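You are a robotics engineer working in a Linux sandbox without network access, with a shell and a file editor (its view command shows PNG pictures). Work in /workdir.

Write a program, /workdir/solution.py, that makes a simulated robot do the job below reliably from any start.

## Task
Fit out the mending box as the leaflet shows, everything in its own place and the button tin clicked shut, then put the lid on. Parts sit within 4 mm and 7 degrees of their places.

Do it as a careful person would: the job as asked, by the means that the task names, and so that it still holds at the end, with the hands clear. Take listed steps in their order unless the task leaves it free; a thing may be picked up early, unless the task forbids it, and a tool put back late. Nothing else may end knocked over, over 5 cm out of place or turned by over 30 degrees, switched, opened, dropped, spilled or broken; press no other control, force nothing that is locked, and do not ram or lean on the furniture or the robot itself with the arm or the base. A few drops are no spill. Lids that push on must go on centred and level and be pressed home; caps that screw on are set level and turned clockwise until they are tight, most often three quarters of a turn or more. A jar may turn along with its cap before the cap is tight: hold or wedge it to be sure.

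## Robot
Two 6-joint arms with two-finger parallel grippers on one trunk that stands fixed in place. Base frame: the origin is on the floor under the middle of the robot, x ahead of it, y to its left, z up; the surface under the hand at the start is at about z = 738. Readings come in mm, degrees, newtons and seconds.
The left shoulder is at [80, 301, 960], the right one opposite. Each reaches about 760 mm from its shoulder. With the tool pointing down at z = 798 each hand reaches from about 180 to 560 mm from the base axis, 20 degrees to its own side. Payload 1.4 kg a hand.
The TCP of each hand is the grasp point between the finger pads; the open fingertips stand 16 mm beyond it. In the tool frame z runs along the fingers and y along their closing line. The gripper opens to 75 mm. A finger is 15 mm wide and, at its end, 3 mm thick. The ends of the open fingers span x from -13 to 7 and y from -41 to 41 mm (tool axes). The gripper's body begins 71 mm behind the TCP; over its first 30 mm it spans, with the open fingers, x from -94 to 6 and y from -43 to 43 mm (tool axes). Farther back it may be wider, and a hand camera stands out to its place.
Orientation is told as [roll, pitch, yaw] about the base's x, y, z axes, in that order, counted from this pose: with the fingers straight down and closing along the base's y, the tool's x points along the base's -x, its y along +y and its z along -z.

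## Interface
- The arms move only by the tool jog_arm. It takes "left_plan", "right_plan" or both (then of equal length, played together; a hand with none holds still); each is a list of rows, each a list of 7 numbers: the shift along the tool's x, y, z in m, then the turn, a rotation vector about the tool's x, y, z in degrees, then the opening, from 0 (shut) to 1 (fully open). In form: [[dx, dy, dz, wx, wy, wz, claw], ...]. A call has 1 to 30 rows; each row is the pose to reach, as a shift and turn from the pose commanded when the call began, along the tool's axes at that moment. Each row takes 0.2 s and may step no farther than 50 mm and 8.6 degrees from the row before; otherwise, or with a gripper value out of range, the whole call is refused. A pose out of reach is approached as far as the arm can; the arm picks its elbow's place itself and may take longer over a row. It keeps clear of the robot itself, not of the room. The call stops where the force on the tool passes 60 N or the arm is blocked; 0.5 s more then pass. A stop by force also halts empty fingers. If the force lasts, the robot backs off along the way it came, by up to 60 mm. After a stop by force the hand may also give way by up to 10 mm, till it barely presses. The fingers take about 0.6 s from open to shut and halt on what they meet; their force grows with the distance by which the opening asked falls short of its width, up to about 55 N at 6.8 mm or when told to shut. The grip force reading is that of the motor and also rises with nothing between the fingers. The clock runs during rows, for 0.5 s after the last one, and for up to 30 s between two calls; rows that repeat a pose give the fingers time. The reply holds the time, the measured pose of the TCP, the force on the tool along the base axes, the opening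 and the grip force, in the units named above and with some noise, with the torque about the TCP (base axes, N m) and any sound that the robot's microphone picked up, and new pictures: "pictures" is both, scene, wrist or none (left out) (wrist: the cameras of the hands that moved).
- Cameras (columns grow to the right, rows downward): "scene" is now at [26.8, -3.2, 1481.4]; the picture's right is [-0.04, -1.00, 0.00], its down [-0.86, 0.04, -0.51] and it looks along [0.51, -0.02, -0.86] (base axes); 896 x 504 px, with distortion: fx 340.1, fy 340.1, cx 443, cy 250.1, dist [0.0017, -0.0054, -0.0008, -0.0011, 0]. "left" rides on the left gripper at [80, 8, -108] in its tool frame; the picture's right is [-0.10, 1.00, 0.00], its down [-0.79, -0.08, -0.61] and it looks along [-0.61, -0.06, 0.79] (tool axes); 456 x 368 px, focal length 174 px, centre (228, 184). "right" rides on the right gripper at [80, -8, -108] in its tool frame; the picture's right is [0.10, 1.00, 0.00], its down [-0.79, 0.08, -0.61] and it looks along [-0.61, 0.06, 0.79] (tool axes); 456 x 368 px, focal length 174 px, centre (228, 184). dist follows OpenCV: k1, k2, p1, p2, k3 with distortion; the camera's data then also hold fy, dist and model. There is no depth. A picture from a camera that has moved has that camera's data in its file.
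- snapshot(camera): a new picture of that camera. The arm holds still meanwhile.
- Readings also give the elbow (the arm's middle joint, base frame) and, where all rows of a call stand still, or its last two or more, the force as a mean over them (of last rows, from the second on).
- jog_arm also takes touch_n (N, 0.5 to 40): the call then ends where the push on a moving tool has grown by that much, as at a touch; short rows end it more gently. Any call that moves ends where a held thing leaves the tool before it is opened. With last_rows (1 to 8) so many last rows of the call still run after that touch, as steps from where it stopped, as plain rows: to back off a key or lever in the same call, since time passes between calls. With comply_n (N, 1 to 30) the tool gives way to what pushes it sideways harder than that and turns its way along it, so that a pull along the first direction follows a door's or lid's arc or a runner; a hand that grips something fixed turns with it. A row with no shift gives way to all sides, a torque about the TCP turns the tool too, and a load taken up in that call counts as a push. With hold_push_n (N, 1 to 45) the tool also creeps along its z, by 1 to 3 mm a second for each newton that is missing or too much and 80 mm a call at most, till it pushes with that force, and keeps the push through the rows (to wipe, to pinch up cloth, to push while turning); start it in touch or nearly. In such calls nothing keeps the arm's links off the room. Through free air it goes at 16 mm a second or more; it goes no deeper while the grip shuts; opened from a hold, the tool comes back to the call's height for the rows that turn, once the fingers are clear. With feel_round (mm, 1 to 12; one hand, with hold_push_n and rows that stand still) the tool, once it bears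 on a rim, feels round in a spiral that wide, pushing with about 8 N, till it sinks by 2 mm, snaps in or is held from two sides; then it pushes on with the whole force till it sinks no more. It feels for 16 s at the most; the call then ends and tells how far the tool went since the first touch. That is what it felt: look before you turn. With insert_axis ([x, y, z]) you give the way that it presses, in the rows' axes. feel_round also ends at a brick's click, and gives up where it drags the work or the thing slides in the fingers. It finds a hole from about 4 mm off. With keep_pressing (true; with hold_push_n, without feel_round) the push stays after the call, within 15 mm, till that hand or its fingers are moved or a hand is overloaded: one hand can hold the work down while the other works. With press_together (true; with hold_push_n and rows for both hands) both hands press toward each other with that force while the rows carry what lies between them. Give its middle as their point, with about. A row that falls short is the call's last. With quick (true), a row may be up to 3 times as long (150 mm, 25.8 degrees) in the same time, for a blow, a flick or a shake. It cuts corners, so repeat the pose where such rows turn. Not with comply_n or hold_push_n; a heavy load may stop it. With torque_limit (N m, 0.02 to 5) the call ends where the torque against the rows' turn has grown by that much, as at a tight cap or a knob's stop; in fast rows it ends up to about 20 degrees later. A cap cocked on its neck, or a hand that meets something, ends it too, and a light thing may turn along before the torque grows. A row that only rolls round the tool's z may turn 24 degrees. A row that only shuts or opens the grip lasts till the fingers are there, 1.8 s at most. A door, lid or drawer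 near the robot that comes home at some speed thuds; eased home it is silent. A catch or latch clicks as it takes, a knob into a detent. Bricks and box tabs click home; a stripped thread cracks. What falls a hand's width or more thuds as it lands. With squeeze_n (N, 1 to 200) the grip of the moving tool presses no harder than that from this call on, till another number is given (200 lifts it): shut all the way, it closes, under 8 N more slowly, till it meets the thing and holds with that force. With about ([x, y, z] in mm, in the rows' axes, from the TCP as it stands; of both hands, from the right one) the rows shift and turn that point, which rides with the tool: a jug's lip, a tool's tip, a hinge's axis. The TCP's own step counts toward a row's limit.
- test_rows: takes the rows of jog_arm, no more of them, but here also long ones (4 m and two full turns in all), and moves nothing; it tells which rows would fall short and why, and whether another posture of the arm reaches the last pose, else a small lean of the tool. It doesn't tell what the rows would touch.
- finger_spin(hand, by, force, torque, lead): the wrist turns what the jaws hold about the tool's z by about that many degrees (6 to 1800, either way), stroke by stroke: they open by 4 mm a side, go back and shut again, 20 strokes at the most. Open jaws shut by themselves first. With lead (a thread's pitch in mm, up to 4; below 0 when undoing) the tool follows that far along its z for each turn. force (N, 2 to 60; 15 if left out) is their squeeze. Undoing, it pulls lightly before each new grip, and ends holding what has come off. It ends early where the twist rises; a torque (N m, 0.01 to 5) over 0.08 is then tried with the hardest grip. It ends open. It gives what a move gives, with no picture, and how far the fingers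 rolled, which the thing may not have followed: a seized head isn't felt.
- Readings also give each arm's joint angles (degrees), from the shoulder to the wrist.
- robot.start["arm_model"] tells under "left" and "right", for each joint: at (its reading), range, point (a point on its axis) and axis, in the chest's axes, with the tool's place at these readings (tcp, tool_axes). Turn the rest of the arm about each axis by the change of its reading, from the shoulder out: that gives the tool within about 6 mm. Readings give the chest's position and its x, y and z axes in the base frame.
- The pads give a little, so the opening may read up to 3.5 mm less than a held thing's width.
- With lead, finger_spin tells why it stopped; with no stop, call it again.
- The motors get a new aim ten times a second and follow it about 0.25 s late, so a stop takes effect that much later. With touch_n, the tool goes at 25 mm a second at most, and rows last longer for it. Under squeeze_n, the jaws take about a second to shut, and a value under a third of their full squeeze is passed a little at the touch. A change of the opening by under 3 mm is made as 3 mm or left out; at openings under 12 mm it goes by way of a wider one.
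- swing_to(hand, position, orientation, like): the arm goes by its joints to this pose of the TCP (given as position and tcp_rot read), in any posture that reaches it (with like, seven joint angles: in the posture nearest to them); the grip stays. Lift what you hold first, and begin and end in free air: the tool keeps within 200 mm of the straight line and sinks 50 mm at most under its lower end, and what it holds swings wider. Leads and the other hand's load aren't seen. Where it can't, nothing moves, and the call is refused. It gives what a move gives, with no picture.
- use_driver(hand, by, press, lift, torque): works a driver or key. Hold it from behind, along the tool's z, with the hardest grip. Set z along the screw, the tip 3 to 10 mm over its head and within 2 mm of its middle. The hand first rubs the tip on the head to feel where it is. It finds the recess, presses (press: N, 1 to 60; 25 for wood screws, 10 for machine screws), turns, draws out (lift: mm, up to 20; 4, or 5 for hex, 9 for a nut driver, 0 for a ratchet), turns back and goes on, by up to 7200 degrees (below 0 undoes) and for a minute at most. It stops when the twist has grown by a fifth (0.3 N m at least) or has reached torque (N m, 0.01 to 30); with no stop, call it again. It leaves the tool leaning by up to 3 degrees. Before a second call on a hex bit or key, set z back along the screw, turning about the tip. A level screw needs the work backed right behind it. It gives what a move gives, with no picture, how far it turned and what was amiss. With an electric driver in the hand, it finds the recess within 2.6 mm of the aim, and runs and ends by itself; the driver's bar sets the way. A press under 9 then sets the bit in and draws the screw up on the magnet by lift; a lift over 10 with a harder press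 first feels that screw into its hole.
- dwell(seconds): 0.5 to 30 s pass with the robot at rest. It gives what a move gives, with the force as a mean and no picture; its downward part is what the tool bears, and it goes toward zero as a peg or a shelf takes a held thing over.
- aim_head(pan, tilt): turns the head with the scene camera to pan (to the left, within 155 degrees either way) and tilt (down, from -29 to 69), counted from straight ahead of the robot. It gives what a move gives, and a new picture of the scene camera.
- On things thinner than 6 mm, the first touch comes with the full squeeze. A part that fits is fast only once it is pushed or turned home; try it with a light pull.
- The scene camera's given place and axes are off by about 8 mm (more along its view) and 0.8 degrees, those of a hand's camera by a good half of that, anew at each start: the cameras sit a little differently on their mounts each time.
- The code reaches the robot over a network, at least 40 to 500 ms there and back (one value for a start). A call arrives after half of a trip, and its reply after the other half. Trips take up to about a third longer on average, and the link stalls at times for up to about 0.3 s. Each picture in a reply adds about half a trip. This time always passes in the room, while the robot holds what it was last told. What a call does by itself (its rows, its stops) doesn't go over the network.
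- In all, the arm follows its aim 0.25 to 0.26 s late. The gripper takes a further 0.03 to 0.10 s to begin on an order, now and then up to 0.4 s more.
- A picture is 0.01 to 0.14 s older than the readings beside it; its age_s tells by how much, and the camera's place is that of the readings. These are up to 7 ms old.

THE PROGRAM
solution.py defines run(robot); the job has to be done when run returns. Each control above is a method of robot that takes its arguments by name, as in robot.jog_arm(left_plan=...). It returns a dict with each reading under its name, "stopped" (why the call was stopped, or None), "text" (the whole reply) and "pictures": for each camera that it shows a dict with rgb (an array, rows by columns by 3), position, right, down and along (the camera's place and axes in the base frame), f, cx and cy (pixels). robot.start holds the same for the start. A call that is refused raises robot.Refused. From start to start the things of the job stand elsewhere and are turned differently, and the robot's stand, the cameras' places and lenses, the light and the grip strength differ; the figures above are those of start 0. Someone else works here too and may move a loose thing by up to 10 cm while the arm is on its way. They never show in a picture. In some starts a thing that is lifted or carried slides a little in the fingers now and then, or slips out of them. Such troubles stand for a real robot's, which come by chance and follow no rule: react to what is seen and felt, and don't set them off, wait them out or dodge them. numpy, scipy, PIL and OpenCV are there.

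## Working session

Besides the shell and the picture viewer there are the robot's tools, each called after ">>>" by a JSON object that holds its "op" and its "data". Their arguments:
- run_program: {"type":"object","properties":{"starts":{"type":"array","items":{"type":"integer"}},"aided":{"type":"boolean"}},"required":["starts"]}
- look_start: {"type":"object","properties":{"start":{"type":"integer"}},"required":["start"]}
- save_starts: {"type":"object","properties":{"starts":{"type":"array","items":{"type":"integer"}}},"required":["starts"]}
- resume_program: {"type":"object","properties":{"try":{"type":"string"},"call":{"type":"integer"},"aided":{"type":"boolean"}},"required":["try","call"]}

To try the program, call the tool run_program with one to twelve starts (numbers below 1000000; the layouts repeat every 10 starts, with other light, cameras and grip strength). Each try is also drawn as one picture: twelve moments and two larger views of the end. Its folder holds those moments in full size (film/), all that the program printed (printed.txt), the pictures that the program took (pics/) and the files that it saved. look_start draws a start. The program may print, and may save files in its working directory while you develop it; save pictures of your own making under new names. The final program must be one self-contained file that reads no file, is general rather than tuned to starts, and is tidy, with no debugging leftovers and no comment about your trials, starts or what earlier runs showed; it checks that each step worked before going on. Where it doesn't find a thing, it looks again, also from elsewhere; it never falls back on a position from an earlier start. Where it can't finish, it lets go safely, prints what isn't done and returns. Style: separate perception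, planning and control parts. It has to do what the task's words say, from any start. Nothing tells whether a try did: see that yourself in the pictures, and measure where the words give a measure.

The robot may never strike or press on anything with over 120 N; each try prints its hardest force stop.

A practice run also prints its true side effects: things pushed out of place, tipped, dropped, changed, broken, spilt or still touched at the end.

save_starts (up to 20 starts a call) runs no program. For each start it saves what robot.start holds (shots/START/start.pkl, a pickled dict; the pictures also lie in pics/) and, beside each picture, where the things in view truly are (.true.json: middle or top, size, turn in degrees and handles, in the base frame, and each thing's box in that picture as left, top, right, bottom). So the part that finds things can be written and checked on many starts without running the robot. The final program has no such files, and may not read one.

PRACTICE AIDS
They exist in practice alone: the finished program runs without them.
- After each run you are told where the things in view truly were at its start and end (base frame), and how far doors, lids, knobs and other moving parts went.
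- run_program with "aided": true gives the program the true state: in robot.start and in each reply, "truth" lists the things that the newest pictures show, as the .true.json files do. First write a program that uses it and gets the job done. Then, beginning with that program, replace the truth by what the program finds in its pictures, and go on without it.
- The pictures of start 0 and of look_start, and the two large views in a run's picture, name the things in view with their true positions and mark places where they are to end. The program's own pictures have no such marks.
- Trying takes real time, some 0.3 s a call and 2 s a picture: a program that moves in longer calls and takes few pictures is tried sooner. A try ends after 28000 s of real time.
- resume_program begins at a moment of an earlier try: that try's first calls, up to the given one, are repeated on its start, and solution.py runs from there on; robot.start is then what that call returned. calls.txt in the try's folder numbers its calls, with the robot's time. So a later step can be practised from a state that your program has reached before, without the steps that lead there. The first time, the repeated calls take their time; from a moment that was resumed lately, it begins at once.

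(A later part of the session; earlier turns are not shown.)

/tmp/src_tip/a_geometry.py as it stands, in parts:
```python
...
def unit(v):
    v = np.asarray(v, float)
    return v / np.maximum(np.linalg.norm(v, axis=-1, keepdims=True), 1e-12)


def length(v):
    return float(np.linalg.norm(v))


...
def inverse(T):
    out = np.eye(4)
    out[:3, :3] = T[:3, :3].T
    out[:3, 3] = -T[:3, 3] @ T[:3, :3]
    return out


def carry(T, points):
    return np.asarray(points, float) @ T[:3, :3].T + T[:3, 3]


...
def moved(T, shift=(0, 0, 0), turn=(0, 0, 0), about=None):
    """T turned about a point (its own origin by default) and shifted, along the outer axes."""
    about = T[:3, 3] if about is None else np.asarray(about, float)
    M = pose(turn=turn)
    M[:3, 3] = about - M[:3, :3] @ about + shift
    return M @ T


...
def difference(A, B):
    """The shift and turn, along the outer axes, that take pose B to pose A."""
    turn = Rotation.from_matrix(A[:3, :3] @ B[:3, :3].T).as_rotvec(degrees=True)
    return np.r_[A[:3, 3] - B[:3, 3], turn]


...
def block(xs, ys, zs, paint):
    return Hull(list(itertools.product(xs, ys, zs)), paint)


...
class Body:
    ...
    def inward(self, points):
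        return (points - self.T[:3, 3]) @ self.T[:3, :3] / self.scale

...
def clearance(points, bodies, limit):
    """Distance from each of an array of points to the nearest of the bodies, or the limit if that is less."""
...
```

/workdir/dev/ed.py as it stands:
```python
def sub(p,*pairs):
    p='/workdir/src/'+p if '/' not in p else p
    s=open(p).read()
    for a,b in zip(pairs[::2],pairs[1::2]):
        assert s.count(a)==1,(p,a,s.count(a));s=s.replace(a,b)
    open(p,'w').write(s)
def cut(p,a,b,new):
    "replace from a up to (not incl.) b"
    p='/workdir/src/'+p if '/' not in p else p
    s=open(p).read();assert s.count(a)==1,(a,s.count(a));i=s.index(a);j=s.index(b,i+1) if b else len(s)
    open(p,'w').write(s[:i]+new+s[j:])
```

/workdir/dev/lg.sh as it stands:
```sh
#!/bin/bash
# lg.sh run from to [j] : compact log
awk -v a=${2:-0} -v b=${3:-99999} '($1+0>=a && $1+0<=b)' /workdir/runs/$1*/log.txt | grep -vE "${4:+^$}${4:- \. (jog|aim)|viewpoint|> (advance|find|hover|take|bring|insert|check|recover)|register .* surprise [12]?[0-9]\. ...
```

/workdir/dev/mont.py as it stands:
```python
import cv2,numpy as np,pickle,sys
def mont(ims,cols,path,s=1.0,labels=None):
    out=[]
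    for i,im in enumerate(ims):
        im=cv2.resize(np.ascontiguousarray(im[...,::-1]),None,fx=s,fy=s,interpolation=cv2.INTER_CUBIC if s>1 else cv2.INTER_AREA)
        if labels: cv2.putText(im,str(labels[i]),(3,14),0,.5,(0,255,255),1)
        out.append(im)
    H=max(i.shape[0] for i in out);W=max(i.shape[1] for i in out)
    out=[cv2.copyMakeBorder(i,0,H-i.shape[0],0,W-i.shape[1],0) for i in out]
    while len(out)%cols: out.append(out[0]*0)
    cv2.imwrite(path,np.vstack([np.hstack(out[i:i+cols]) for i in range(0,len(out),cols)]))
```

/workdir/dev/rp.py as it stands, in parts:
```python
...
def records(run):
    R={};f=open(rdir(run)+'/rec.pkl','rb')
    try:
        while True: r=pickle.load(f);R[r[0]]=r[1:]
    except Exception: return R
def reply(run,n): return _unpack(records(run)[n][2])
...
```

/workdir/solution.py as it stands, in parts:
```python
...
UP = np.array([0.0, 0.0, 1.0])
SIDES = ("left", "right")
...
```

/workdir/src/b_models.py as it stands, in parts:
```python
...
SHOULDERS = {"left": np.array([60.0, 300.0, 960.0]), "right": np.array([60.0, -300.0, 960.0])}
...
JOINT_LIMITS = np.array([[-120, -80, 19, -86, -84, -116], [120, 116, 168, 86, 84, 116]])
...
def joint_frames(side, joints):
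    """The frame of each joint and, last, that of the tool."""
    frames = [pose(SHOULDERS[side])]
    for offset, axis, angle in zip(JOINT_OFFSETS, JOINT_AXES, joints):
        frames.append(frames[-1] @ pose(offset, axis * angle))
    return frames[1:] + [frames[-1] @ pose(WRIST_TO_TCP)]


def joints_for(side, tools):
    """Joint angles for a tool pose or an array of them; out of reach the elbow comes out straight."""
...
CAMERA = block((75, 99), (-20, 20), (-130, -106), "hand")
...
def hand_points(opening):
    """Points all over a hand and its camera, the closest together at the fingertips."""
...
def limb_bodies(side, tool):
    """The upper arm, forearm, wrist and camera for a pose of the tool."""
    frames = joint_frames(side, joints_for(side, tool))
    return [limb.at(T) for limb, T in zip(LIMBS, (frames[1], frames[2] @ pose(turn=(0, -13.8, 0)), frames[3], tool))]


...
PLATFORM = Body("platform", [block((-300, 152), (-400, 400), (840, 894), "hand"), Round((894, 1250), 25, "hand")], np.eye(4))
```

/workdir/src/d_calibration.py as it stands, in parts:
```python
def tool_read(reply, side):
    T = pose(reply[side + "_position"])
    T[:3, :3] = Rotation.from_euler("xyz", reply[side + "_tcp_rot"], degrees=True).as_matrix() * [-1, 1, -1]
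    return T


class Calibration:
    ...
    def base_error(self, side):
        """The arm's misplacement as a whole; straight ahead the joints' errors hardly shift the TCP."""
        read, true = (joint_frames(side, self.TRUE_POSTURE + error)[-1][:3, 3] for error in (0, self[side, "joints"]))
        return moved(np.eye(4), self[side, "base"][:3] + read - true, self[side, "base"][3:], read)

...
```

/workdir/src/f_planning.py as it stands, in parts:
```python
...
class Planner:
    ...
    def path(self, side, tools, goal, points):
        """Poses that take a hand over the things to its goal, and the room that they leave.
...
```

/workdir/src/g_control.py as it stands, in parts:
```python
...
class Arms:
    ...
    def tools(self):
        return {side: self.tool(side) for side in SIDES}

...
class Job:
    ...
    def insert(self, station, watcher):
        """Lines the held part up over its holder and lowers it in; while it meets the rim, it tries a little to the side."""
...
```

```bash
cd /workdir && sed -n 205,338p src/a_geometry.py; cat src/d_calibration.py; grep -n "PLATFORM\|def hand_\|def limb_bodies\|CAMERA" src/b_models.py
```

```text
        self.middle, self.radii, self.reach = UP * z, np.array([radius, radius, height]), max(radius, height)
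        self.cut, self.paint = (low - z) / height, paint
        latitudes = np.linspace(np.arcsin(self.cut), 1.4, 5)
        self.corners = self.middle + self.radii * np.vstack([ring(12) * np.cos(a) + UP * np.sin(a) for a in latitudes])

    def edges(self, eye):
        """Its outline as seen from the eye."""
        eye = (eye - self.middle) / self.radii
        across, square = unit(np.cross(eye, (1e-3, 0, 1))), max(eye @ eye, 1)
        spokes = ring(32)[:, :2] @ [across, np.cross(unit(eye), across)]
        points = eye / square + spokes * np.sqrt(1 - 1 / square)
        above = points[:, 2] > self.cut
        return self.middle + self.radii * points[above], unit(self.radii * np.cross(eye, spokes[above]))

    def hit(self, eye, rays):
        eye, rays = (eye - self.middle) / self.radii, rays / self.radii
        a, b = (rays * rays).sum(1), rays @ eye
        square = b * b - a * (eye @ eye - 1)
        t = (-b - np.sqrt(square.clip(0))) / a
        points = eye + t[:, None] * rays
        return np.where((square > 0) & (t > 0) & (points[:, 2] > self.cut), t, np.inf), unit(points / self.radii)

    def distance(self, points):
        scaled = (points - self.middle) / self.radii
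        outside = (np.linalg.norm(scaled, axis=-1) - 1) / np.linalg.norm(unit(scaled) / self.radii, axis=-1).clip(1 / self.reach)
        return np.maximum(outside, (self.cut - scaled[..., 2]) * self.radii[2])


class Body:
    """Solids that move as one: they are given at nominal size, and scale sizes them."""

    def __init__(self, name, solids, T=None, scale=1.0, paint=None):
        self.name, self.solids, self.T, self.scale, self.paint = name, solids, T, scale, paint or solids[0].paint
        self.corners = np.vstack([s.corners for s in solids])
        self.middle = (self.corners.min(0) + self.corners.max(0)) / 2
        self.reach = np.linalg.norm(self.corners - self.middle, axis=1).max() + 0.5
        self.bounds = np.array([(s.corners.min(0), s.corners.max(0)) for s in solids])

    def at(self, T):
        other = copy.copy(self)
        other.T = T
        return other

    @property
    def centre(self):
        return self.outward(self.middle)

    @property
    def foot(self):
        return self.outward(self.corners)[:, 2].min()

    def samples(self):
        """Some points spread through the body."""
        return self.outward(self.middle + 0.7 * (self.corners[::max(len(self.corners) // 25, 1)] - self.middle))

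    def outward(self, points):
        return carry(self.T, np.asarray(points, float) * self.scale)

    def inward(self, points):
        return (points - self.T[:3, 3]) @ self.T[:3, :3] / self.scale

    def edges(self, eye):
        eye = self.inward(eye)
        points, tangents = zip(*(s.edges(eye) for s in self.solids if s.paint not in MOTLEY))
        return np.vstack(points), np.vstack(tangents)

    def distance(self, points, limit):
        """Distance from each point to the body, or the limit if that is less."""
        out, corners = np.full(len(points), float(limit)), self.outward(self.corners)
        near = within(points, corners.min(0) - limit, corners.max(0) + limit)
        if len(near):
            local = np.asfortranarray(self.inward(points[near]))
            for solid, (low, high) in zip(self.solids, self.bounds):
                some = within(local, low - limit, high + limit)
                if len(some):
                    out[near[some]] = np.minimum(out[near[some]], solid.distance(local[some]) * self.scale)
        return out


def within(points, low, high):
    """Indices of the points between two corners."""
    some = np.flatnonzero((points[:, 0] > low[0]) & (points[:, 0] < high[0]) & (points[:, 2] < high[2]))
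    y = points[some, 1]
    return some[(y > low[1]) & (y < high[1]) & (points[some, 2] > low[2])]


def rays_toward(thing, eye, rays):
    """Indices of the rays that pass through the thing's bounding sphere."""
    to = thing.middle - eye
    square = to @ to - thing.reach ** 2
    return np.flatnonzero(rays @ to > np.sqrt(square)) if square > 0 else np.arange(len(rays))


def shade(paint, normals, rays):
    """The colour of a surface under light from above; metal is bright where it mirrors what is above."""
    if paint in METALS:
        light = np.clip(0.6 + rays[:, 2] - 2 * (rays * normals).sum(1) * normals[:, 2], 0.33, 1)
    else:
        light = 0.52 + 0.48 * np.maximum(normals[:, 2], -0.4)
    return np.maximum(light[:, None] * np.add(PAINT[paint], 18) - 18, 6)


def trace(bodies, eye, rays):
    """What each ray from the eye meets: its distance, its expected colour and the body's index."""
    depth, owner = np.full(len(rays), np.inf), np.full(len(rays), -1)
    colour = np.tile(np.float32(PAINT["table"]), (len(rays), 1))
    for index, body in enumerate(bodies):
        local_eye, local_rays = body.inward(eye), rays @ body.T[:3, :3]
        towards = rays_toward(body, local_eye, local_rays)
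        local_rays = local_rays[towards]
        for solid in body.solids if len(towards) else ():
            some = rays_toward(solid, local_eye, local_rays)
            if len(some):
                t, normal = solid.hit(local_eye, local_rays[some])
                first = t * body.scale < depth[towards[some]]
                which = towards[some[first]]
                depth[which], owner[which] = t[first] * body.scale, index
                colour[which] = shade(solid.paint, normal[first] @ body.T[:3, :3].T, rays[which])
    return depth, colour, owner


def unhidden(points, eye, bodies, slack):
    """Which of the points lie no more than the slack behind the bodies, as seen from the eye."""
    return trace(bodies, eye, unit(points - eye))[0] > np.linalg.norm(points - eye, axis=1) - slack


def clearance(points, bodies, limit):
    """Distance from each of an array of points to the nearest of the bodies, or the limit if that is less."""
    flat = np.asfortranarray(points.reshape(-1, 3))
    low, high, nearest = flat.min(0) - limit, flat.max(0) + limit, np.full(len(flat), float(limit))
    for body in bodies:
        if length(np.clip(body.centre, low, high) - body.centre) < body.reach * body.scale:
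            nearest = np.minimum(nearest, body.distance(flat, limit))
    return nearest.reshape(points.shape[:-1])


def tool_read(reply, side):
    T = pose(reply[side + "_position"])
    T[:3, :3] = Rotation.from_euler("xyz", reply[side + "_tcp_rot"], degrees=True).as_matrix() * [-1, 1, -1]
    return T


class Calibration:
    """A Kalman filter for the errors of arms and cameras, with the box as its measuring mark."""

    ARM_SPREADS = {
        "base": (2.5, 2.5, 3.0, 0.3, 0.3, 0.01),
        "joints": (0.6, 0.4, 0.4, 2.2, 1.8, 2.2),
        "sag": (0.3, 0.15, 0.08),
        "play": (0.08, 0.05, 0.04, 0.06, 0.04, 0.08),
        "tool": (0.8, 0.5, 1.3, 0.3, 0.3, 0.3),
    }
    USUAL_SAG = np.array([0.4, 0.1, 0.22])
    LAG = np.array([0.10, 0.06, 0.02, 0.03, 0.03, 0.05])
    TRUE_POSTURE = np.array([0.0, 35.0, 70.0, 75.0, 0.0, 0.0])

    def __init__(self, start):
        spreads = {"box": (200, 200, 15, 30), "scale": (0.05,), "scene": (5, 5, 9, 0.6, 0.6, 0.6)}
        spreads.update({(side, key): spread for side in SIDES for key, spread in self.ARM_SPREADS.items()})
        ends = np.cumsum([len(spread) for spread in spreads.values()])
        self.slots = {key: np.arange(end - len(spreads[key]), end) for key, end in zip(spreads, ends)}
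        self.state, self.covariance = np.zeros(ends[-1]), np.diag(np.concatenate(list(spreads.values())) ** 2)
        self.state[self.slots["scale"]] = 1.0
        self.joints = {side: joints_for(side, tool_read(start, side)) for side in SIDES}
        self.sense = {side: np.zeros(6) for side in SIDES}
        self.mounts = {side: inverse(tool_read(start, side)) @ View(start["pictures"][side]).told for side in SIDES}

    def __getitem__(self, key):
        return self.state[self.slots[key]]

    @property
    def box_pose(self):
        return pose(self["box"][:3], UP * self["box"][3])

    @property
    def scale(self):
        return self["scale"][0]

    def joint_errors(self, side, joints):
        """By how much the joints truly stand beyond their readings."""
        levers = np.subtract(*(np.sin(np.radians(np.cumsum(q[1:4]))) for q in (joints, self.TRUE_POSTURE)))
        loads = np.cumsum((levers * [0.55, 0.35, 0.1])[::-1])[::-1] / [1.0, 0.45, 0.1]
        sag = np.r_[0, (self.USUAL_SAG + self[side, "sag"]) * loads, 0, 0]
        return self[side, "joints"] + self[side, "play"] + sag - self.LAG * self.sense[side]

    def base_error(self, side):
        """The arm's misplacement as a whole; straight ahead the joints' errors hardly shift the TCP."""
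        read, true = (joint_frames(side, self.TRUE_POSTURE + error)[-1][:3, 3] for error in (0, self[side, "joints"]))
        return moved(np.eye(4), self[side, "base"][:3] + read - true, self[side, "base"][3:], read)

    def true_tool(self, side, read):
        joints = joints_for(side, read)
        bent = joint_frames(side, joints + self.joint_errors(side, joints))[-1] @ inverse(joint_frames(side, joints)[-1])
        return self.base_error(side) @ bent @ read @ pose(*self[side, "tool"].reshape(2, 3))

    def reading_for(self, side, tool):
        """The reading at which the tool truly has this pose."""
        read = tool
        for _ in range(4):
            read = moved(read, *difference(tool, self.true_tool(side, read)).reshape(2, 3))
        return read

    def room(self, side, tools):
        """How far tool poses lie within the arm's range: in degrees of a joint, or in mm of its stretch."""
        joints = joints_for(side, inverse(self.base_error(side)) @ tools) - self[side, "joints"]
        rooms = np.minimum(joints - JOINT_LIMITS[0], JOINT_LIMITS[1] - joints)
        rooms[..., 2] = np.minimum(rooms[..., 2], 515.6 - 516.2 * np.cos(np.radians(joints[..., 2] - 13.8) / 2))
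        return rooms.min(-1)

    def camera_pose(self, view):
        if view.camera == "scene":
            return view.told @ pose(*self["scene"].reshape(2, 3))
        return self.true_tool(view.camera, tool_read(view.reply, view.camera)) @ self.mounts[view.camera]

    def travelled(self, side, read):
        """Follows the arm: each joint lags against its last turn, and its other play is forgotten as it turns.

        A stretched arm may swing well aside of its reading.
        """
        turns = joints_for(side, read) - self.joints[side]
        self.joints[side] = self.joints[side] + turns
        self.sense[side] = np.clip(self.sense[side] + turns / 0.12, -1, 1)
        slots = self.slots[side, "play"]
        kept = np.exp(-np.abs(turns).max() / 25) * (0.8 + 0.2 * np.exp(-np.abs(turns) / 0.3))
        self.state[slots] *= kept
        self.covariance[slots] *= kept[:, None]
        self.covariance[:, slots] *= kept
        spreads = self.ARM_SPREADS["play"] + np.eye(6)[0] * np.interp(self.joints[side][2], (30, 46), (1.2, 0))
        self.covariance[slots, slots] += (1 - kept ** 2) * spreads ** 2

    def arm_may_be_off(self, side):
        slots = self.slots[side, "play"]
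        self.covariance[slots, slots] += 8 * np.square(self.ARM_SPREADS["play"])

    def box_may_have_moved(self, distance):
        slots = self.slots["box"]
        self.covariance[slots, slots] += np.square([distance, distance, 0, distance / 2.5])

    def fix_frame(self):
        """From now on the box's present pose and size count as true, so that things found stay where they are."""
        slots = np.r_[self.slots["box"], self.slots["scale"]]
        tied = self.covariance[slots]
        self.covariance = self.covariance - tied.T @ np.linalg.solve(tied[:, slots] * (1 + 1e-6), tied)

    def mount_camera(self, side, views):
        """Finds how a camera sits on its hand from the open fingers, which stay sharp in the mean of its views."""
        view, given = copy.copy(views[0]), self.mounts[side]
        view.rgb = np.mean([v.rgb for v in views], 0)
        sight = view, Body("fingers", finger_solids(FULL_OPENING), np.eye(4)), [Body("palm", palm_solids(FULL_OPENING), np.eye(4))]

        def arrange(x):
            view.T = moved(given, x[:3] * 3, x[3:] * 0.3)

        search(arrange, grid(*[(3, 0.33)] * 3, *[(0, 1)] * 3), sight)
        given = view.T
        fit(arrange, 6, lambda: [sight], (6, 4, 2))
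        self.mounts[side] = view.T

    def learn(self, view, box, noise, limit=np.inf):
        """Takes in a view that was fitted to the box, unless it is more surprising than the limit.

        noise is the covariance of the camera's fitted pose. Returns the surprise, which is about 6 as a rule.
        """
        seen = inverse(box.T) @ view.T

        def misfit(state):
            self.state = state
            scaled = seen.copy()
            scaled[:3, 3] *= self.scale / box.scale
            return difference(self.box_pose @ scaled, self.camera_pose(view))

        before = state = self.state.copy()
        for _ in range(2):
            base = misfit(state)
            J = np.array([misfit(state + 1e-4 * e) - base for e in np.eye(len(state))]).T / 1e-4
            news = J @ (state - before) - base
            weight = np.linalg.inv(J @ self.covariance @ J.T + noise)
            gain = self.covariance @ J.T @ weight
            state = before + gain @ news
        self.state, surprise = before, news @ weight @ news
        if surprise < limit:
            self.state, self.covariance = state, self.covariance - gain @ J @ self.covariance
            self.covariance = (self.covariance + self.covariance.T) / 2
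        return surprise
84:def hand_body(opening):
88:CAMERA = block((75, 99), (-20, 20), (-130, -106), "hand")
92:def hand_points(opening):
102:    return np.vstack([points, palm.corners, wrist.corners[::7], CAMERA.corners])
106:LIMBS.append(Body("limb", [CAMERA, block((0, 75), (-15, 15), (-135, -95), "hand")]))
109:def limb_bodies(side, tool):
314:PLATFORM = Body("platform", [block((-300, 152), (-400, 400), (840, 894), "hand"), Round((894, 1250), 25, "hand")], np.eye(4))
```

```bash
cd /workdir && sed -n 1,118p src/b_models.py; cat dev/jt.py; python dev/jt.py 030_start14 left 476 478; python dev/jt.py 030_start14 left 532 534;  python dev/jt.py 030_start14 left 605 613
```

```text
# ======================================================================================
# Models of the robot and of the things, the things at nominal size
# ======================================================================================

PAINT = {
    "table": (109, 124, 106), "tray": (70, 74, 78), "lining": (160, 146, 120), "walnut": (130, 84, 48),
    "beech": (195, 155, 100), "ply": (215, 188, 138), "oak": (130, 94, 58), "hole": (34, 22, 12), "hand": (55, 54, 52),
    "white": (200, 195, 185), "yellow": (205, 165, 35), "red": (160, 38, 34), "green": (42, 106, 48), "blue": (44, 76, 155),
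    "black": (38, 38, 36), "purple": (104, 58, 135), "cap": (240, 236, 224), "gold": (185, 145, 55), "silver": (210, 208, 205),
    "grey": (125, 123, 120), "crimson": (168, 50, 52), "orange": (222, 98, 44), "pink": (222, 132, 165), "tin": (50, 105, 145),
    "buttons": (135, 125, 100), "paper": (215, 210, 203), "basket": (150, 145, 130), "dull gold": (92, 52, 16),
    "dull silver": (90, 88, 86),
}
METALS, MOTLEY = ("gold", "silver"), ("buttons",)

# The six joints that move, each counted about its own axis.
SHOULDERS = {"left": np.array([60.0, 300.0, 960.0]), "right": np.array([60.0, -300.0, 960.0])}
OUTWARD = {"left": 1, "right": -1}
JOINT_OFFSETS = ((0, 0, 0), (20, 0, 0), (0, 0, 264), (-60, 0, 245), (0, 0, 73.9), (0, 0, 0))
JOINT_AXES = np.eye(3)[[2, 1, 1, 1, 0, 2]]
JOINT_LIMITS = np.array([[-120, -80, 19, -86, -84, -116], [120, 116, 168, 86, 84, 116]])
WRIST_TO_TCP = np.array([44.0, 0.0, 166.4])
FULL_OPENING = 75.0


def joint_frames(side, joints):
    """The frame of each joint and, last, that of the tool."""
    frames = [pose(SHOULDERS[side])]
    for offset, axis, angle in zip(JOINT_OFFSETS, JOINT_AXES, joints):
        frames.append(frames[-1] @ pose(offset, axis * angle))
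    return frames[1:] + [frames[-1] @ pose(WRIST_TO_TCP)]


def joints_for(side, tools):
    """Joint angles for a tool pose or an array of them; out of reach the elbow comes out straight."""
    x, z = tools[..., :3, 0], tools[..., :3, 2]
    wrist = tools[..., :3, 3] - tools[..., :3, :3] @ WRIST_TO_TCP - SHOULDERS[side]
    out = unit(wrist * [1, 1, 0])
    pitch = np.arctan2((z * out).sum(-1), z[..., 2]) % (2 * np.pi)
    far, high = (wrist * out).sum(-1) - 20 - 73.9 * np.sin(pitch), wrist[..., 2] - 73.9 * np.cos(pitch)
    upper, fore = 264.0, np.hypot(60, 245)
    bend = np.arccos(np.clip((far ** 2 + high ** 2 - upper ** 2 - fore ** 2) / (2 * upper * fore), -1, 1))
    shoulder = np.arctan2(far, high) - np.arctan2(fore * np.sin(bend), upper + fore * np.cos(bend))
    elbow = bend + np.arctan2(60, 245)
    level = out * np.cos(pitch)[..., None] - UP * np.sin(pitch)[..., None]
    return np.degrees(np.stack([np.arctan2(out[..., 1], out[..., 0]), shoulder, elbow, pitch - shoulder - elbow,
                                np.arcsin(np.clip((z * np.cross(out, UP)).sum(-1), -1, 1)),
                                np.arctan2((np.cross(level, x) * z).sum(-1), (level * x).sum(-1))], -1))


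def reachable(side, tool):
    """The tool pose itself, or else one that the joints allow: less far out, or turned a little about the TCP."""
    for _ in range(100):
        joints = joints_for(side, tool)
        allowed = np.clip(joints, *JOINT_LIMITS)
        if np.abs(joints - allowed).max() < 0.2:
            return tool
        if joints[2] != allowed[2]:
            tool = moved(tool, unit((tool[:3, 3] - SHOULDERS[side]) * (1, 1, 0)) * np.sign(joints[2] - allowed[2]))
        else:
            tool = moved(tool, turn=0.25 * difference(joint_frames(side, allowed)[-1], tool)[3:])
    return joint_frames(side, allowed)[-1]


# Sections through a finger, from its tip: z, the x of its back and its thickness. Its front is straight.
FINGER = ((15, -4.3, 2.3), (3, -15.5, 4.1), (-14, -25.8, 7.5), (-42, -49.7, 19.4), (-54, -92, 24.3), (-65, -92, 25.2))
FINGER_FRONT = 6.5


def finger_solids(opening):
    return [Hull([(x, sign * (opening / 2 + y), z) for z, back, thick in pair for x in (back, FINGER_FRONT)
                  for y in (0, thick)], "hand") for sign in (-1, 1) for pair in zip(FINGER, FINGER[1:])]


def palm_solids(opening):
    half = max(opening / 2 + 26, 44)
    return [block((-94, 6), (-half, half), (-74, -62), "hand"), block((-94, 0), (-44, 44), (-100, -74), "hand"),
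            Round((-170, -100), 30, "hand", at=(-44, 0))]


@functools.lru_cache(maxsize=None)
def hand_body(opening):
    return Body("hand", finger_solids(opening) + palm_solids(opening))


CAMERA = block((75, 99), (-20, 20), (-130, -106), "hand")


@functools.lru_cache(maxsize=None)
def hand_points(opening):
    """Points all over a hand and its camera, the closest together at the fingertips."""
    heights, backs, thicknesses = np.transpose(FINGER[::-1])
    points = []
    for z, count in ((15, 3), (9, 4), (3, 4), (-5, 5), (-14, 5), (-23, 5), (-32, 5), (-42, 5), (-54, 7)):
        xs = np.linspace(np.interp(z, heights, backs), FINGER_FRONT, count)
        section = [(x, np.interp(z, heights, thicknesses)) for x in xs] + [(x, 0) for x in xs[[0, -1]] if z < 0]
        points += [(x, sign * (opening / 2 + y), z) for x, y in section for sign in (-1, 1)]
    plate, palm, wrist = palm_solids(opening)
    points += itertools.product(np.linspace(-94, 6, 5), np.linspace(-1, 1, 5) * plate.corners[:, 1].max(), [-62])
    return np.vstack([points, palm.corners, wrist.corners[::7], CAMERA.corners])


LIMBS = [Body("limb", [Round((-30, size + 30), radius, "hand")]) for size, radius in ((264, 45), (252, 42), (74, 38))]
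LIMBS.append(Body("limb", [CAMERA, block((0, 75), (-15, 15), (-135, -95), "hand")]))


def limb_bodies(side, tool):
    """The upper arm, forearm, wrist and camera for a pose of the tool."""
    frames = joint_frames(side, joints_for(side, tool))
    return [limb.at(T) for limb, T in zip(LIMBS, (frames[1], frames[2] @ pose(turn=(0, -13.8, 0)), frames[3], tool))]


# The box's frame: x to the right as the leaflet draws it, y to the back, z up from the table.
FLOOR, SHOULDER, LIP = 10.0, 45.7, 52.4
SPINDLES = dict(zip(("white", "yellow", "red", "green", "blue", "black"), ((x, 53) for x in (-111, -69, -21, 21, 69, 111))))
SOCKETS = {"green": (-20, -3), "purple": (20, -3)}
"jt.py run side from to : joint readings against commands"
exec(open('/workdir/dev/rp.py').read())
run,side=sys.argv[1:3]
R=records(run)
cmd=None
for n in range(int(sys.argv[3]),int(sys.argv[4])+1):
    name,kw,o=R[n]
    T=tool_read(o,side)
    if side+'_plan' in kw:
        r=np.array(kw[side+'_plan'][-1]); 
        cmd=T if cmd is None else cmd@pose(r[:3]*1000,r[3:6])
        print(n,len(kw[side+'_plan']),np.delete(np.round(o[side+'_joint angles'],1),2)-[0,0,0,0,90,0],'ik',joints_for(side,T),'d',difference(T,cmd),'F',o[side+'_contact_force'],o['stopped'] or '')
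476 2 [ 10.1 -21.4 149.5  45.4  36.   82.2] ik [-10.1 -21.3 149.6  45.4 -36.1 -82.2] d [0. 0. 0. 0. 0. 0.] F [0.3, 0.5, -0.1] 
477 1 [ 10.1 -21.4 149.5  45.4  36.   82.2] ik [-10.1 -21.3 149.6  45.4 -36.1 -82.2] d [0. 0. 0. 0. 0. 0.] F [0.5, -0.6, 0.8] 
478 24 [ -1.3 -14.7 144.3  49.7  17.4  31. ] ik [  1.4 -14.6 144.3  49.7 -17.4 -31. ] d [ 13.8  -7.   -5.3  16.7 -10.1  31. ] F [-0.5, 0.6, -0.2] 
532 1 [-27.5 -10.9 137.9  52.2  -6.4   6.3] ik [ 27.5 -10.8 137.9  52.2   6.5  -6.3] d [0. 0. 0. 0. 0. 0.] F [-0.8, -0.7, -0.6] 
533 23 [-26.7 -10.1 137.6  52.5  -7.2   2.3] ik [ 26.7 -10.2 137.6  52.4   7.1  -2.4] d [-6.4 12.9  5.9 16.2 21.4 75.6] F [0.6, -0.6, -0.1] 
534 13 [-26.7 -10.1 137.6  52.5  -7.1   2.3] ik [ 26.7 -10.2 137.6  52.5   7.1  -2.3] d [ -9.   47.8  10.    5.5  52.  127.8] F [-0.6, 0.2, 0.2] 
605 1 [ 10.7  -8.9 138.   49.3  25.8  54.7] ik [-10.7  -8.9 138.   49.3 -25.8 -54.7] d [0. 0. 0. 0. 0. 0.] F [0.8, 1.1, 0.6] 
606 24 [ 16.3  -3.  139.1  50.4  26.   19.4] ik [-16.3  -3.  139.1  50.4 -25.9 -19.4] d [  4.6 -18.2  12.2  -2.7 -37.7  56.2] F [0.3, 0.8, 0.3] 
607 13 [ 15.9  -3.1 138.9  50.6  25.9  18.7] ik [-16.   -3.1 138.9  50.6 -25.8 -18.7] d [-46.7 -29.6  41.   29.8 -41.5  59.5] F [1.4, -1.1, -0.1] 
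608 7 [ -6.  -10.  139.2  45.9  22.8  16. ] ik [  6.  -10.  139.2  45.8 -22.8 -16. ] d [-81.9  12.4  87.   30.1 -41.8  59.1] F [0.0, -0.2, 0.4] 
609 1 [ -6.  -10.  139.2  45.9  22.8  16.1] ik [  5.9  -9.9 139.2  45.9 -22.9 -16.2] d [-81.9  12.4  87.   30.2 -41.8  59.2] F [0.8, -0.2, 1.0] 
610 24 [-33.    1.4 130.4  62.6 -19.7 -75.3] ik [ 33.    1.4 130.4  62.6  19.7  75.3] d [-93.8   5.1  88.2  30.4 -41.7  59.3] F [0.1, -0.3, 0.1] 
611 5 [-39.1   4.3 128.2  66.4 -29.3 -95.6] ik [ 39.1   4.3 128.2  66.5  29.3  95.7] d [-86.   19.   93.4  30.  -41.6  59.4] F [-0.6, -0.7, -1.0] 
612 1 [-39.1   4.3 128.2  66.4 -29.2 -95.6] ik [ 39.1   4.2 128.2  66.4  29.2  95.5] d [-86.1  19.   93.3  30.1 -41.6  59.5] F [0.2, -0.5, -1.0] 
613 24 [-12.  -10.4 140.4  46.6  -4.7  -7.6] ik [ 12.  -10.4 140.5  46.6   4.7   7.6] d [-48.7 -15.   49.   27.6 -40.8  56.6] F [-0.1, 0.9, -0.4] 
```

```bash
cd /workdir && cat > /tmp/sc.py <<'E'
exec(open('/workdir/dev/rp.py').read())
def own(side,T,op=75):
    fr=joint_frames(side,joints_for(side,T))
    P=carry(T,hand_points(op))
    C=carry(T,CAMERA.corners)
    up=limb_bodies(side,T)[0]
    loc=up.inward(C); m=up.inward(carry(T,CAMERA.middle))
    return clearance(C,[up],100).min(), clearance(P,[up],100).min(), m, np.linalg.norm((C-SHOULDERS[side])[:,:2],axis=1).min(),clearance(P,[PLATFORM],100).min()
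R=records('030_start14')
for n in (478,532,533,534,605,606,607,608,613):
    print(n,own('left',tool_read(R[n][2],'left')))
out=[]
for run in ['030_start14','028_start14','030_start18','028_start13','030_start23','028_start12']:
    R=records(run)
    for n in R:
        for s in SIDES:
            if s+'_plan' in R[n][1]:
                T=tool_read(R[n][2],s)
                if length((T[:3,3]-SHOULDERS[s])[:2])<260: out.append((own(s,T),run,n,s))
for o in sorted(out,key=lambda o:o[0][1])[:22]: print(o)
E
python /tmp/sc.py 2>&1 | sed 's/np.float64//g; s/array//g; s/\(\.[0-9]\)[0-9]*/\1/g'
```

```text
478 ((-0.1), (-0.1), ([ 48.8, -50. ,  -8.8]), (60.7), (18.4))
532 ((-1.8), (-1.8), ([ 59.4, -19.7,  26.8]), (59.0), (22.4))
533 ((-0.3), (-0.3), ([ 59.3, -11.4,  26.9]), (61.1), (26.2))
534 ((-0.2), (-0.2), ([ 59.4, -11.3,  26.9]), (61.2), (26.2))
605 ((66.7), (66.7), ([112.7, -75.2, -31. ]), (132.2), (34.9))
606 ((-1.9), (-1.9), ([ 61.5, -18. ,   3.9]), (62.8), (52.9))
607 ((-1.7), (-1.7), ([ 61.4, -16.7,   5.4]), (62.9), (54.7))
608 ((6.0), (6.0), ([ 68.2, -14.6,  -3.3]), (69.4), (50.9))
613 ((-2.0), (-2.0), ([58.3, 13.4,  6.5]), (60.9), (59.9))
(((-2.0), (-2.0), ([58.3, 13.4,  6.5]), (60.9), (59.9)), '030_start14', 613, 'left')
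(((-1.9), (-1.9), ([ 59.3, -19.5,  26.4]), (58.8), (22.6)), '030_start14', 531, 'left')
(((-1.9), (-1.9), ([ 61.5, -18. ,   3.9]), (62.8), (52.9)), '030_start14', 606, 'left')
(((-1.8), (-1.8), ([ 59.4, -19.7,  26.8]), (59.0), (22.4)), '030_start14', 532, 'left')
(((-1.7), (-1.7), ([ 61.4, -16.7,   5.4]), (62.9), (54.7)), '030_start14', 607, 'left')
(((-0.3), (-0.3), ([ 59.3, -11.4,  26.9]), (61.1), (26.2)), '030_start14', 533, 'left')
(((-0.2), (-0.2), ([ 59.4, -11.3,  26.9]), (61.2), (26.2)), '030_start14', 534, 'left')
(((-0.1), (-0.1), ([ 48.8, -50. ,  -8.8]), (60.7), (18.4)), '030_start14', 478, 'left')
(((6.0), (6.0), ([ 68.2, -14.6,  -3.3]), (69.4), (50.9)), '030_start14', 608, 'left')
(((6.1), (6.1), ([ 68.4, -14.8,  -3.3]), (69.6), (50.8)), '030_start14', 609, 'left')
(((8.2), (8.2), ([ 69.6,   9.7, -46.3]), (78.6), (17.9)), '030_start23', 697, 'right')
(((8.2), (8.2), ([ 69.6,   9.7, -46.3]), (78.6), (17.9)), '030_start23', 699, 'right')
(((8.2), (8.2), ([ 69.6,   9.7, -46.3]), (78.6), (17.9)), '030_start23', 709, 'right')
(((8.4), (8.4), ([ 69.8,   9.7, -46. ]), (78.7), (18.1)), '030_start23', 696, 'right')
(((8.9), (8.9), ([ 54.2, -57.5, -43.4]), (79.7), (27.7)), '030_start14', 550, 'left')
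(((9.0), (9.0), ([ 53.6, -57.5, -43.5]), (79.3), (27.6)), '030_start14', 551, 'left')
(((13.4), (13.4), ([ 71. ,  21.3, -33.9]), (84.2), (26.9)), '028_start14', 700, 'right')
(((13.5), (13.5), ([ 71.1,  21.5, -34. ]), (84.3), (26.8)), '028_start14', 699, 'right')
(((25.1), (25.1), ([ 85.9,  -5.8, -43.6]), (94.5), (21.3)), '028_start14', 639, 'right')
(((25.1), (25.1), ([ 86. ,  -5.8, -43.4]), (94.5), (21.5)), '028_start14', 640, 'right')
(((26.5), (26.5), ([ 82.4,  42.7, -68.3]), (102.5), (15.2)), '028_start14', 616, 'left')
(((26.5), (26.5), ([ 82.4,  42.7, -68.3]), (102.5), (15.2)), '028_start14', 617, 'left')
```

```bash
cd /workdir && python - <<'E'
import sys; sys.path.insert(0,'dev')
from ed import *
cut('src/b_models.py','def reachable(side, tool):','# Sections through a finger','''def camera_room(side, tools):
    """How far a hand's camera stays clear of its own upper arm, for a tool pose or an array of them."""
    azimuth, lean = np.radians(np.moveaxis(joints_for(side, tools)[..., :2, None], -2, 0))
    out = np.cos(azimuth) * (1, 0, 0) + np.sin(azimuth) * (0, 1, 0)
    upper, way = out * np.sin(lean) + UP * np.cos(lean), tools[..., :3, :] @ [*CAMERA.middle, 1] - SHOULDERS[side] - 20 * out
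    return np.linalg.norm(way - upper * (way * upper).sum(-1, keepdims=True).clip(0), axis=-1) - 73


def reachable(side, tool):
    """The tool pose itself, or else one that the arm allows: nearer or farther out, or turned a little about the TCP."""
    for _ in range(150):
        joints, out = joints_for(side, tool), unit((tool[:3, 3] - SHOULDERS[side]) * (1, 1, 0))
        allowed = np.clip(joints, *JOINT_LIMITS)
        if camera_room(side, tool) < 0:
            tool = moved(tool, out)
        elif np.abs(joints - allowed).max() < 0.2:
            return tool
        elif joints[2] != allowed[2]:
            tool = moved(tool, out * np.sign(joints[2] - allowed[2]))
        else:
            tool = moved(tool, turn=0.25 * difference(joint_frames(side, allowed)[-1], tool)[3:])
    return joint_frames(side, allowed)[-1]


''')
sub('src/b_models.py','''CAMERA = block((75, 99), (-20, 20), (-130, -106), "hand")


''','','FULL_OPENING = 75.0\n','FULL_OPENING = 75.0\nCAMERA = block((75, 99), (-20, 20), (-130, -106), "hand")\n')
sub('src/d_calibration.py','''        joints = joints_for(side, inverse(self.base_error(side)) @ tools) - self[side, "joints"]
''','''        tools = inverse(self.base_error(side)) @ tools
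        joints = joints_for(side, tools) - self[side, "joints"]
''','''        return rooms.min(-1)''','''        return np.minimum(rooms.min(-1), camera_room(side, tools) - 6)''','''in degrees of a joint, or in mm of its stretch."""''','''in degrees of a joint, or in mm of its stretch or from itself."""''')
E
X="register|path" W=170 dev/lg.sh 030_start16 520 612 | grep -v "search_for \[\]" | head -60
```

```text
522 lower -0.5
523 review green needle case True [450.1 258.8 781.8] tilt 0 cert 0.42 terr [7.1 1.8 -1.2]
524 lower -0.4
526 put cost 1.7 [474 6 807] tilt 8 onward 0.0 tilt 0
530 in_hand green needle case agr 0.54 moved(tool) [1 0.7 -2.2 0 -0 -0] off seat [-6.7 2.3 80.6 0 0.1 -0.5]  [8.5 -1.1 0.3]
532 in_hand green needle case agr 0.40 moved(tool) [-0.1 0.4 -0.1 0 -0 -0] off seat [1 -0.6 23.5 -0 0.1 -0]  [7.9 0.4 0.2]
538 lower 4.1
538 sink True [-0.2 1 0.2]
541 seen_through 0.13 agr 0.75
541 check_seat green needle case True off [-0.1 -0.4 0.3 0 0.2 -0] [475.7 3.8 786.9] tilt 0 cert 0.42 terr [7.7 -0.2 -0.1]
541 ATTEMPT silver thimble 0 real 1475 cpu 189
543 review silver thimble False None
545 search_for SilThi:0
551 search_for SilThi:9!656
551 search_for SilThi:26!665
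554 review silver thimble False None
557 search_for SilThi:0
559 search_for SilThi:0
561 search_for SilThi:0
563 search_for SilThi:0
566 search_for SilThi:19!829
568 review silver thimble False None
570 search_for SilThi:0
572 search_for SilThi:0
574 search_for SilThi:20!124
576 review silver thimble False None
579 search_for SilThi:0
581 search_for SilThi:0
583 search_for SilThi:0
585 search_for SilThi:0
587 search_for SilThi:0
589 search_for SilThi:0
592 search_for SilThi:0
594 search_for SilThi:0
596 search_for SilThi:15!762
599 review silver thimble False None
606 search_for SilThi:13!657
606 search_for SilThi:21!660
608 review silver thimble False None
608 MISHAP find it was not found
608 ATTEMPT silver thimble 1.0 real 1625 cpu 210
610 search_for SilThi:0
```

```bash
cd /workdir && grep -h -i "silver thimble\|SilThi" runs/028_start16/log.txt | cut -c1-170 | sed -E 's/ +/ /g' | head -14; echo; grep -h -i "silver thimble\|SilThi" runs/030_start16/log.txt | cut -c1-260 | sed -E 's/ +/ /g' | head -12; cat dev/pic.py; python dev/pic.py 030_start16 3 1 543 545 557 559 561 563
```

```text
 44 153s search_for LonDiv:46 ShoDiv1:46 ShoDiv2:44 WhiRee:32 YelRee:44 RedRee:43!9 GreRee:30 BluRee:33 BlaRee:27!8 GreCas:36 PurCas:33!7 GolThi:36 SilThi:0 ButTin:31
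 44 153s search_for SilThi:0 [0.8s]
 46 187s search_for SilThi:0 [0.5s]
 87 262s END ['short divider 1', 'short divider 2', 'white reel', 'yellow reel', 'red reel', 'green reel', 'blue reel', 'black reel', 'green needle case', 'purple nee

 44 158s search_for LonDiv:46 ShoDiv1:46 ShoDiv2:45 WhiRee:31!7 YelRee:46 RedRee:44!9 GreRee:30!7 BluRee:33!8 BlaRee:32!9 GreCas:38 PurCas:31!8 GolThi:32 SilThi:0 ButTin:27 PinCus:42!10 TinLid:49 DarMus:58 TapMea:68 BoxLid:47!8 [32.5s]
 44 158s search_for SilThi:0 [0.8s]
 46 191s search_for SilThi:0 [0.5s]
 86 266s search_for SilThi:13!651 [0.3s]
 94 295s search_for ShoDiv1:44!8 SilThi:13!651 [3.5s]
 94 295s search_for SilThi:25!665 [0.8s]
 99 319s review silver thimble False None [1.1s]
 99 319s search_for SilThi:18!693 [0.3s]
 99 319s search_for SilThi:18!693 [0.7s]
 146 420s review silver thimble True [ 545. -283. 761.7] tilt 94 cert 0.11 terr [ 150. -697. -14.3] [0.5s]
 146 420s search_for SilThi:11!713 [0.2s]
 193 512s search_for SilThi:11!713 [0.1s]
"python dev/pic.py run cols scale n[:cam] ..."
exec(open('/workdir/dev/rp.py').read())
ims,L=[],[]
for a in sys.argv[4:]:
    n,*c=a.split(':')
    for k,p in reply(sys.argv[1],int(n))['pictures'].items():
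        if not c or k[0]==c[0]: ims.append(np.uint8(np.clip(p['rgb']*1.2,0,255)));L.append(f'{n} {k}')
mont(ims,int(sys.argv[2]),'/workdir/v/m.png',float(sys.argv[3]),L)
```

View /workdir/v/m.png

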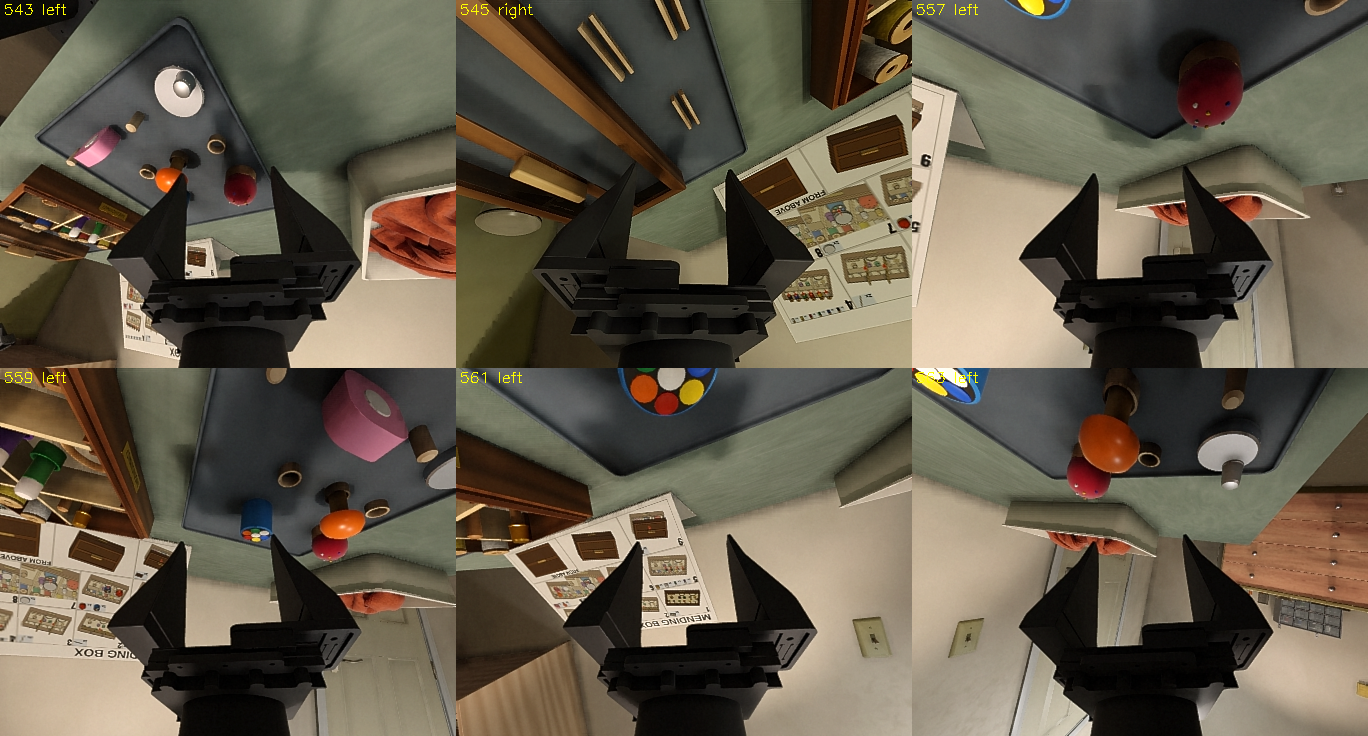

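```bash
cd /workdir && sed -n '/^# The box.s frame/,$p' src/b_models.py | sed -n '/^def thimble_solids/,$p'; grep -h "search_for\|review" runs/030_start16/log.txt | awk '$1>=440 && $1<=543' | grep -i "sil\|tin lid" | cut -c1-170 | sed -E 's/ +/ /g'
```

```text
 443 933s review tin lid True [406.4 401.3 757. ] tilt 0 cert 0.55 [0.0s]
 443 933s search_for PurCas:15!9 SilThi:21!35 [0.4s]
 477 999s review silver thimble False [414.4 434.6 754.9] tilt 96 cert 0.21 terr [ 19.4 20.6 -21.1] [0.4s]
 477 999s review tin lid False [406.4 401.3 757. ] tilt 0 cert 0.55 [0.0s]
 477 999s search_for SilThi:21!35 DarMus:21 [0.4s]
 511 1062s search_for SilThi:21!35 [0.3s]
 543 1117s review silver thimble False None [0.5s]
```

```bash
cd /workdir && grep -n "^def \|^class " dev/dv.py; sed -n '/^def overlay/,/^def [a-z]*(/p' dev/dv.py | head -30; cat > /tmp/z.py <<'E'
exec(open('/workdir/dev/rp.py').read())
ims=[]
for n,(x,y) in ((543,(180,88)),(563,(315,90))):
    o=reply('030_start16',n);p=o['pictures']['left']['rgb']
    ims.append(cv2.resize(np.uint8(p[y-50:y+50,x-50:x+50]),None,fx=4,fy=4,interpolation=cv2.INTER_CUBIC))
    print([(t['name'],t.get('middle'),t.get('size')) for t in o['truth'] if 'silver' in t['name'] or 'tin lid' in t['name']])
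mont(ims,2,'/workdir/v/m.png',1,['a','b'])
E
python /tmp/z.py
```

```text
7:def render(view,bodies,s=1):
11:def overlay(view,bodies,s=3,box=None,others=(),gain=1.0,col=(0,255,255)):
21:def around(view,P,r):
23:def tcp(o,side):
26:def getlog(s):
29:def getview(s,i):
34:def patch(view,P,size=80,n=240,gain=1.15):
40:def truth(s,upto=45):
46:def oldworld(s):
52:def tname(n): return {'box lid':'mending box lid','box':'mending box'}.get(n,n.replace(' reel',' thread reel').rstrip(' 12'))
53:def terr(p,L):
56:def short(n): return ''.join(x[:3].capitalize() for x in n.replace('needle ','').split())
def overlay(view,bodies,s=3,box=None,others=(),gain=1.0,col=(0,255,255)):
    x0,y0,x1,y1=box if box is not None else (0,0,*view.size)
    M=np.array([[s,0,-x0*s+(s-1)/2],[0,s,-y0*s+(s-1)/2]],float)
    im=cv2.warpAffine(np.clip(view.rgb*gain,0,255).astype(np.uint8),M,(int((x1-x0)*s),int((y1-y0)*s)),flags=cv2.INTER_CUBIC)
    for b in bodies:
        P,Tn=b.edges(view.eye);w=b.outward(P);d=np.linalg.norm(w-view.eye,axis=1)
        k=(trace(list(bodies)+list(others),view.eye,unit(w-view.eye))[0]>d-.3)&view.shows(view.project(w))
        for p,q in zip(view.project(b.outward(P[k]-.6*Tn[k])),view.project(b.outward(P[k]+.6*Tn[k]))):
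            cv2.line(im,tuple(np.int32((M@[*p,1])*16).tolist()),tuple(np.int32((M@[*q,1])*16).tolist()),col,1,cv2.LINE_AA,4)
    return im
def around(view,P,r):
[('silver thimble', None, [19.0, 18.0, 21.0])]
[('silver thimble', None, [19.0, 18.0, 21.0])]
```

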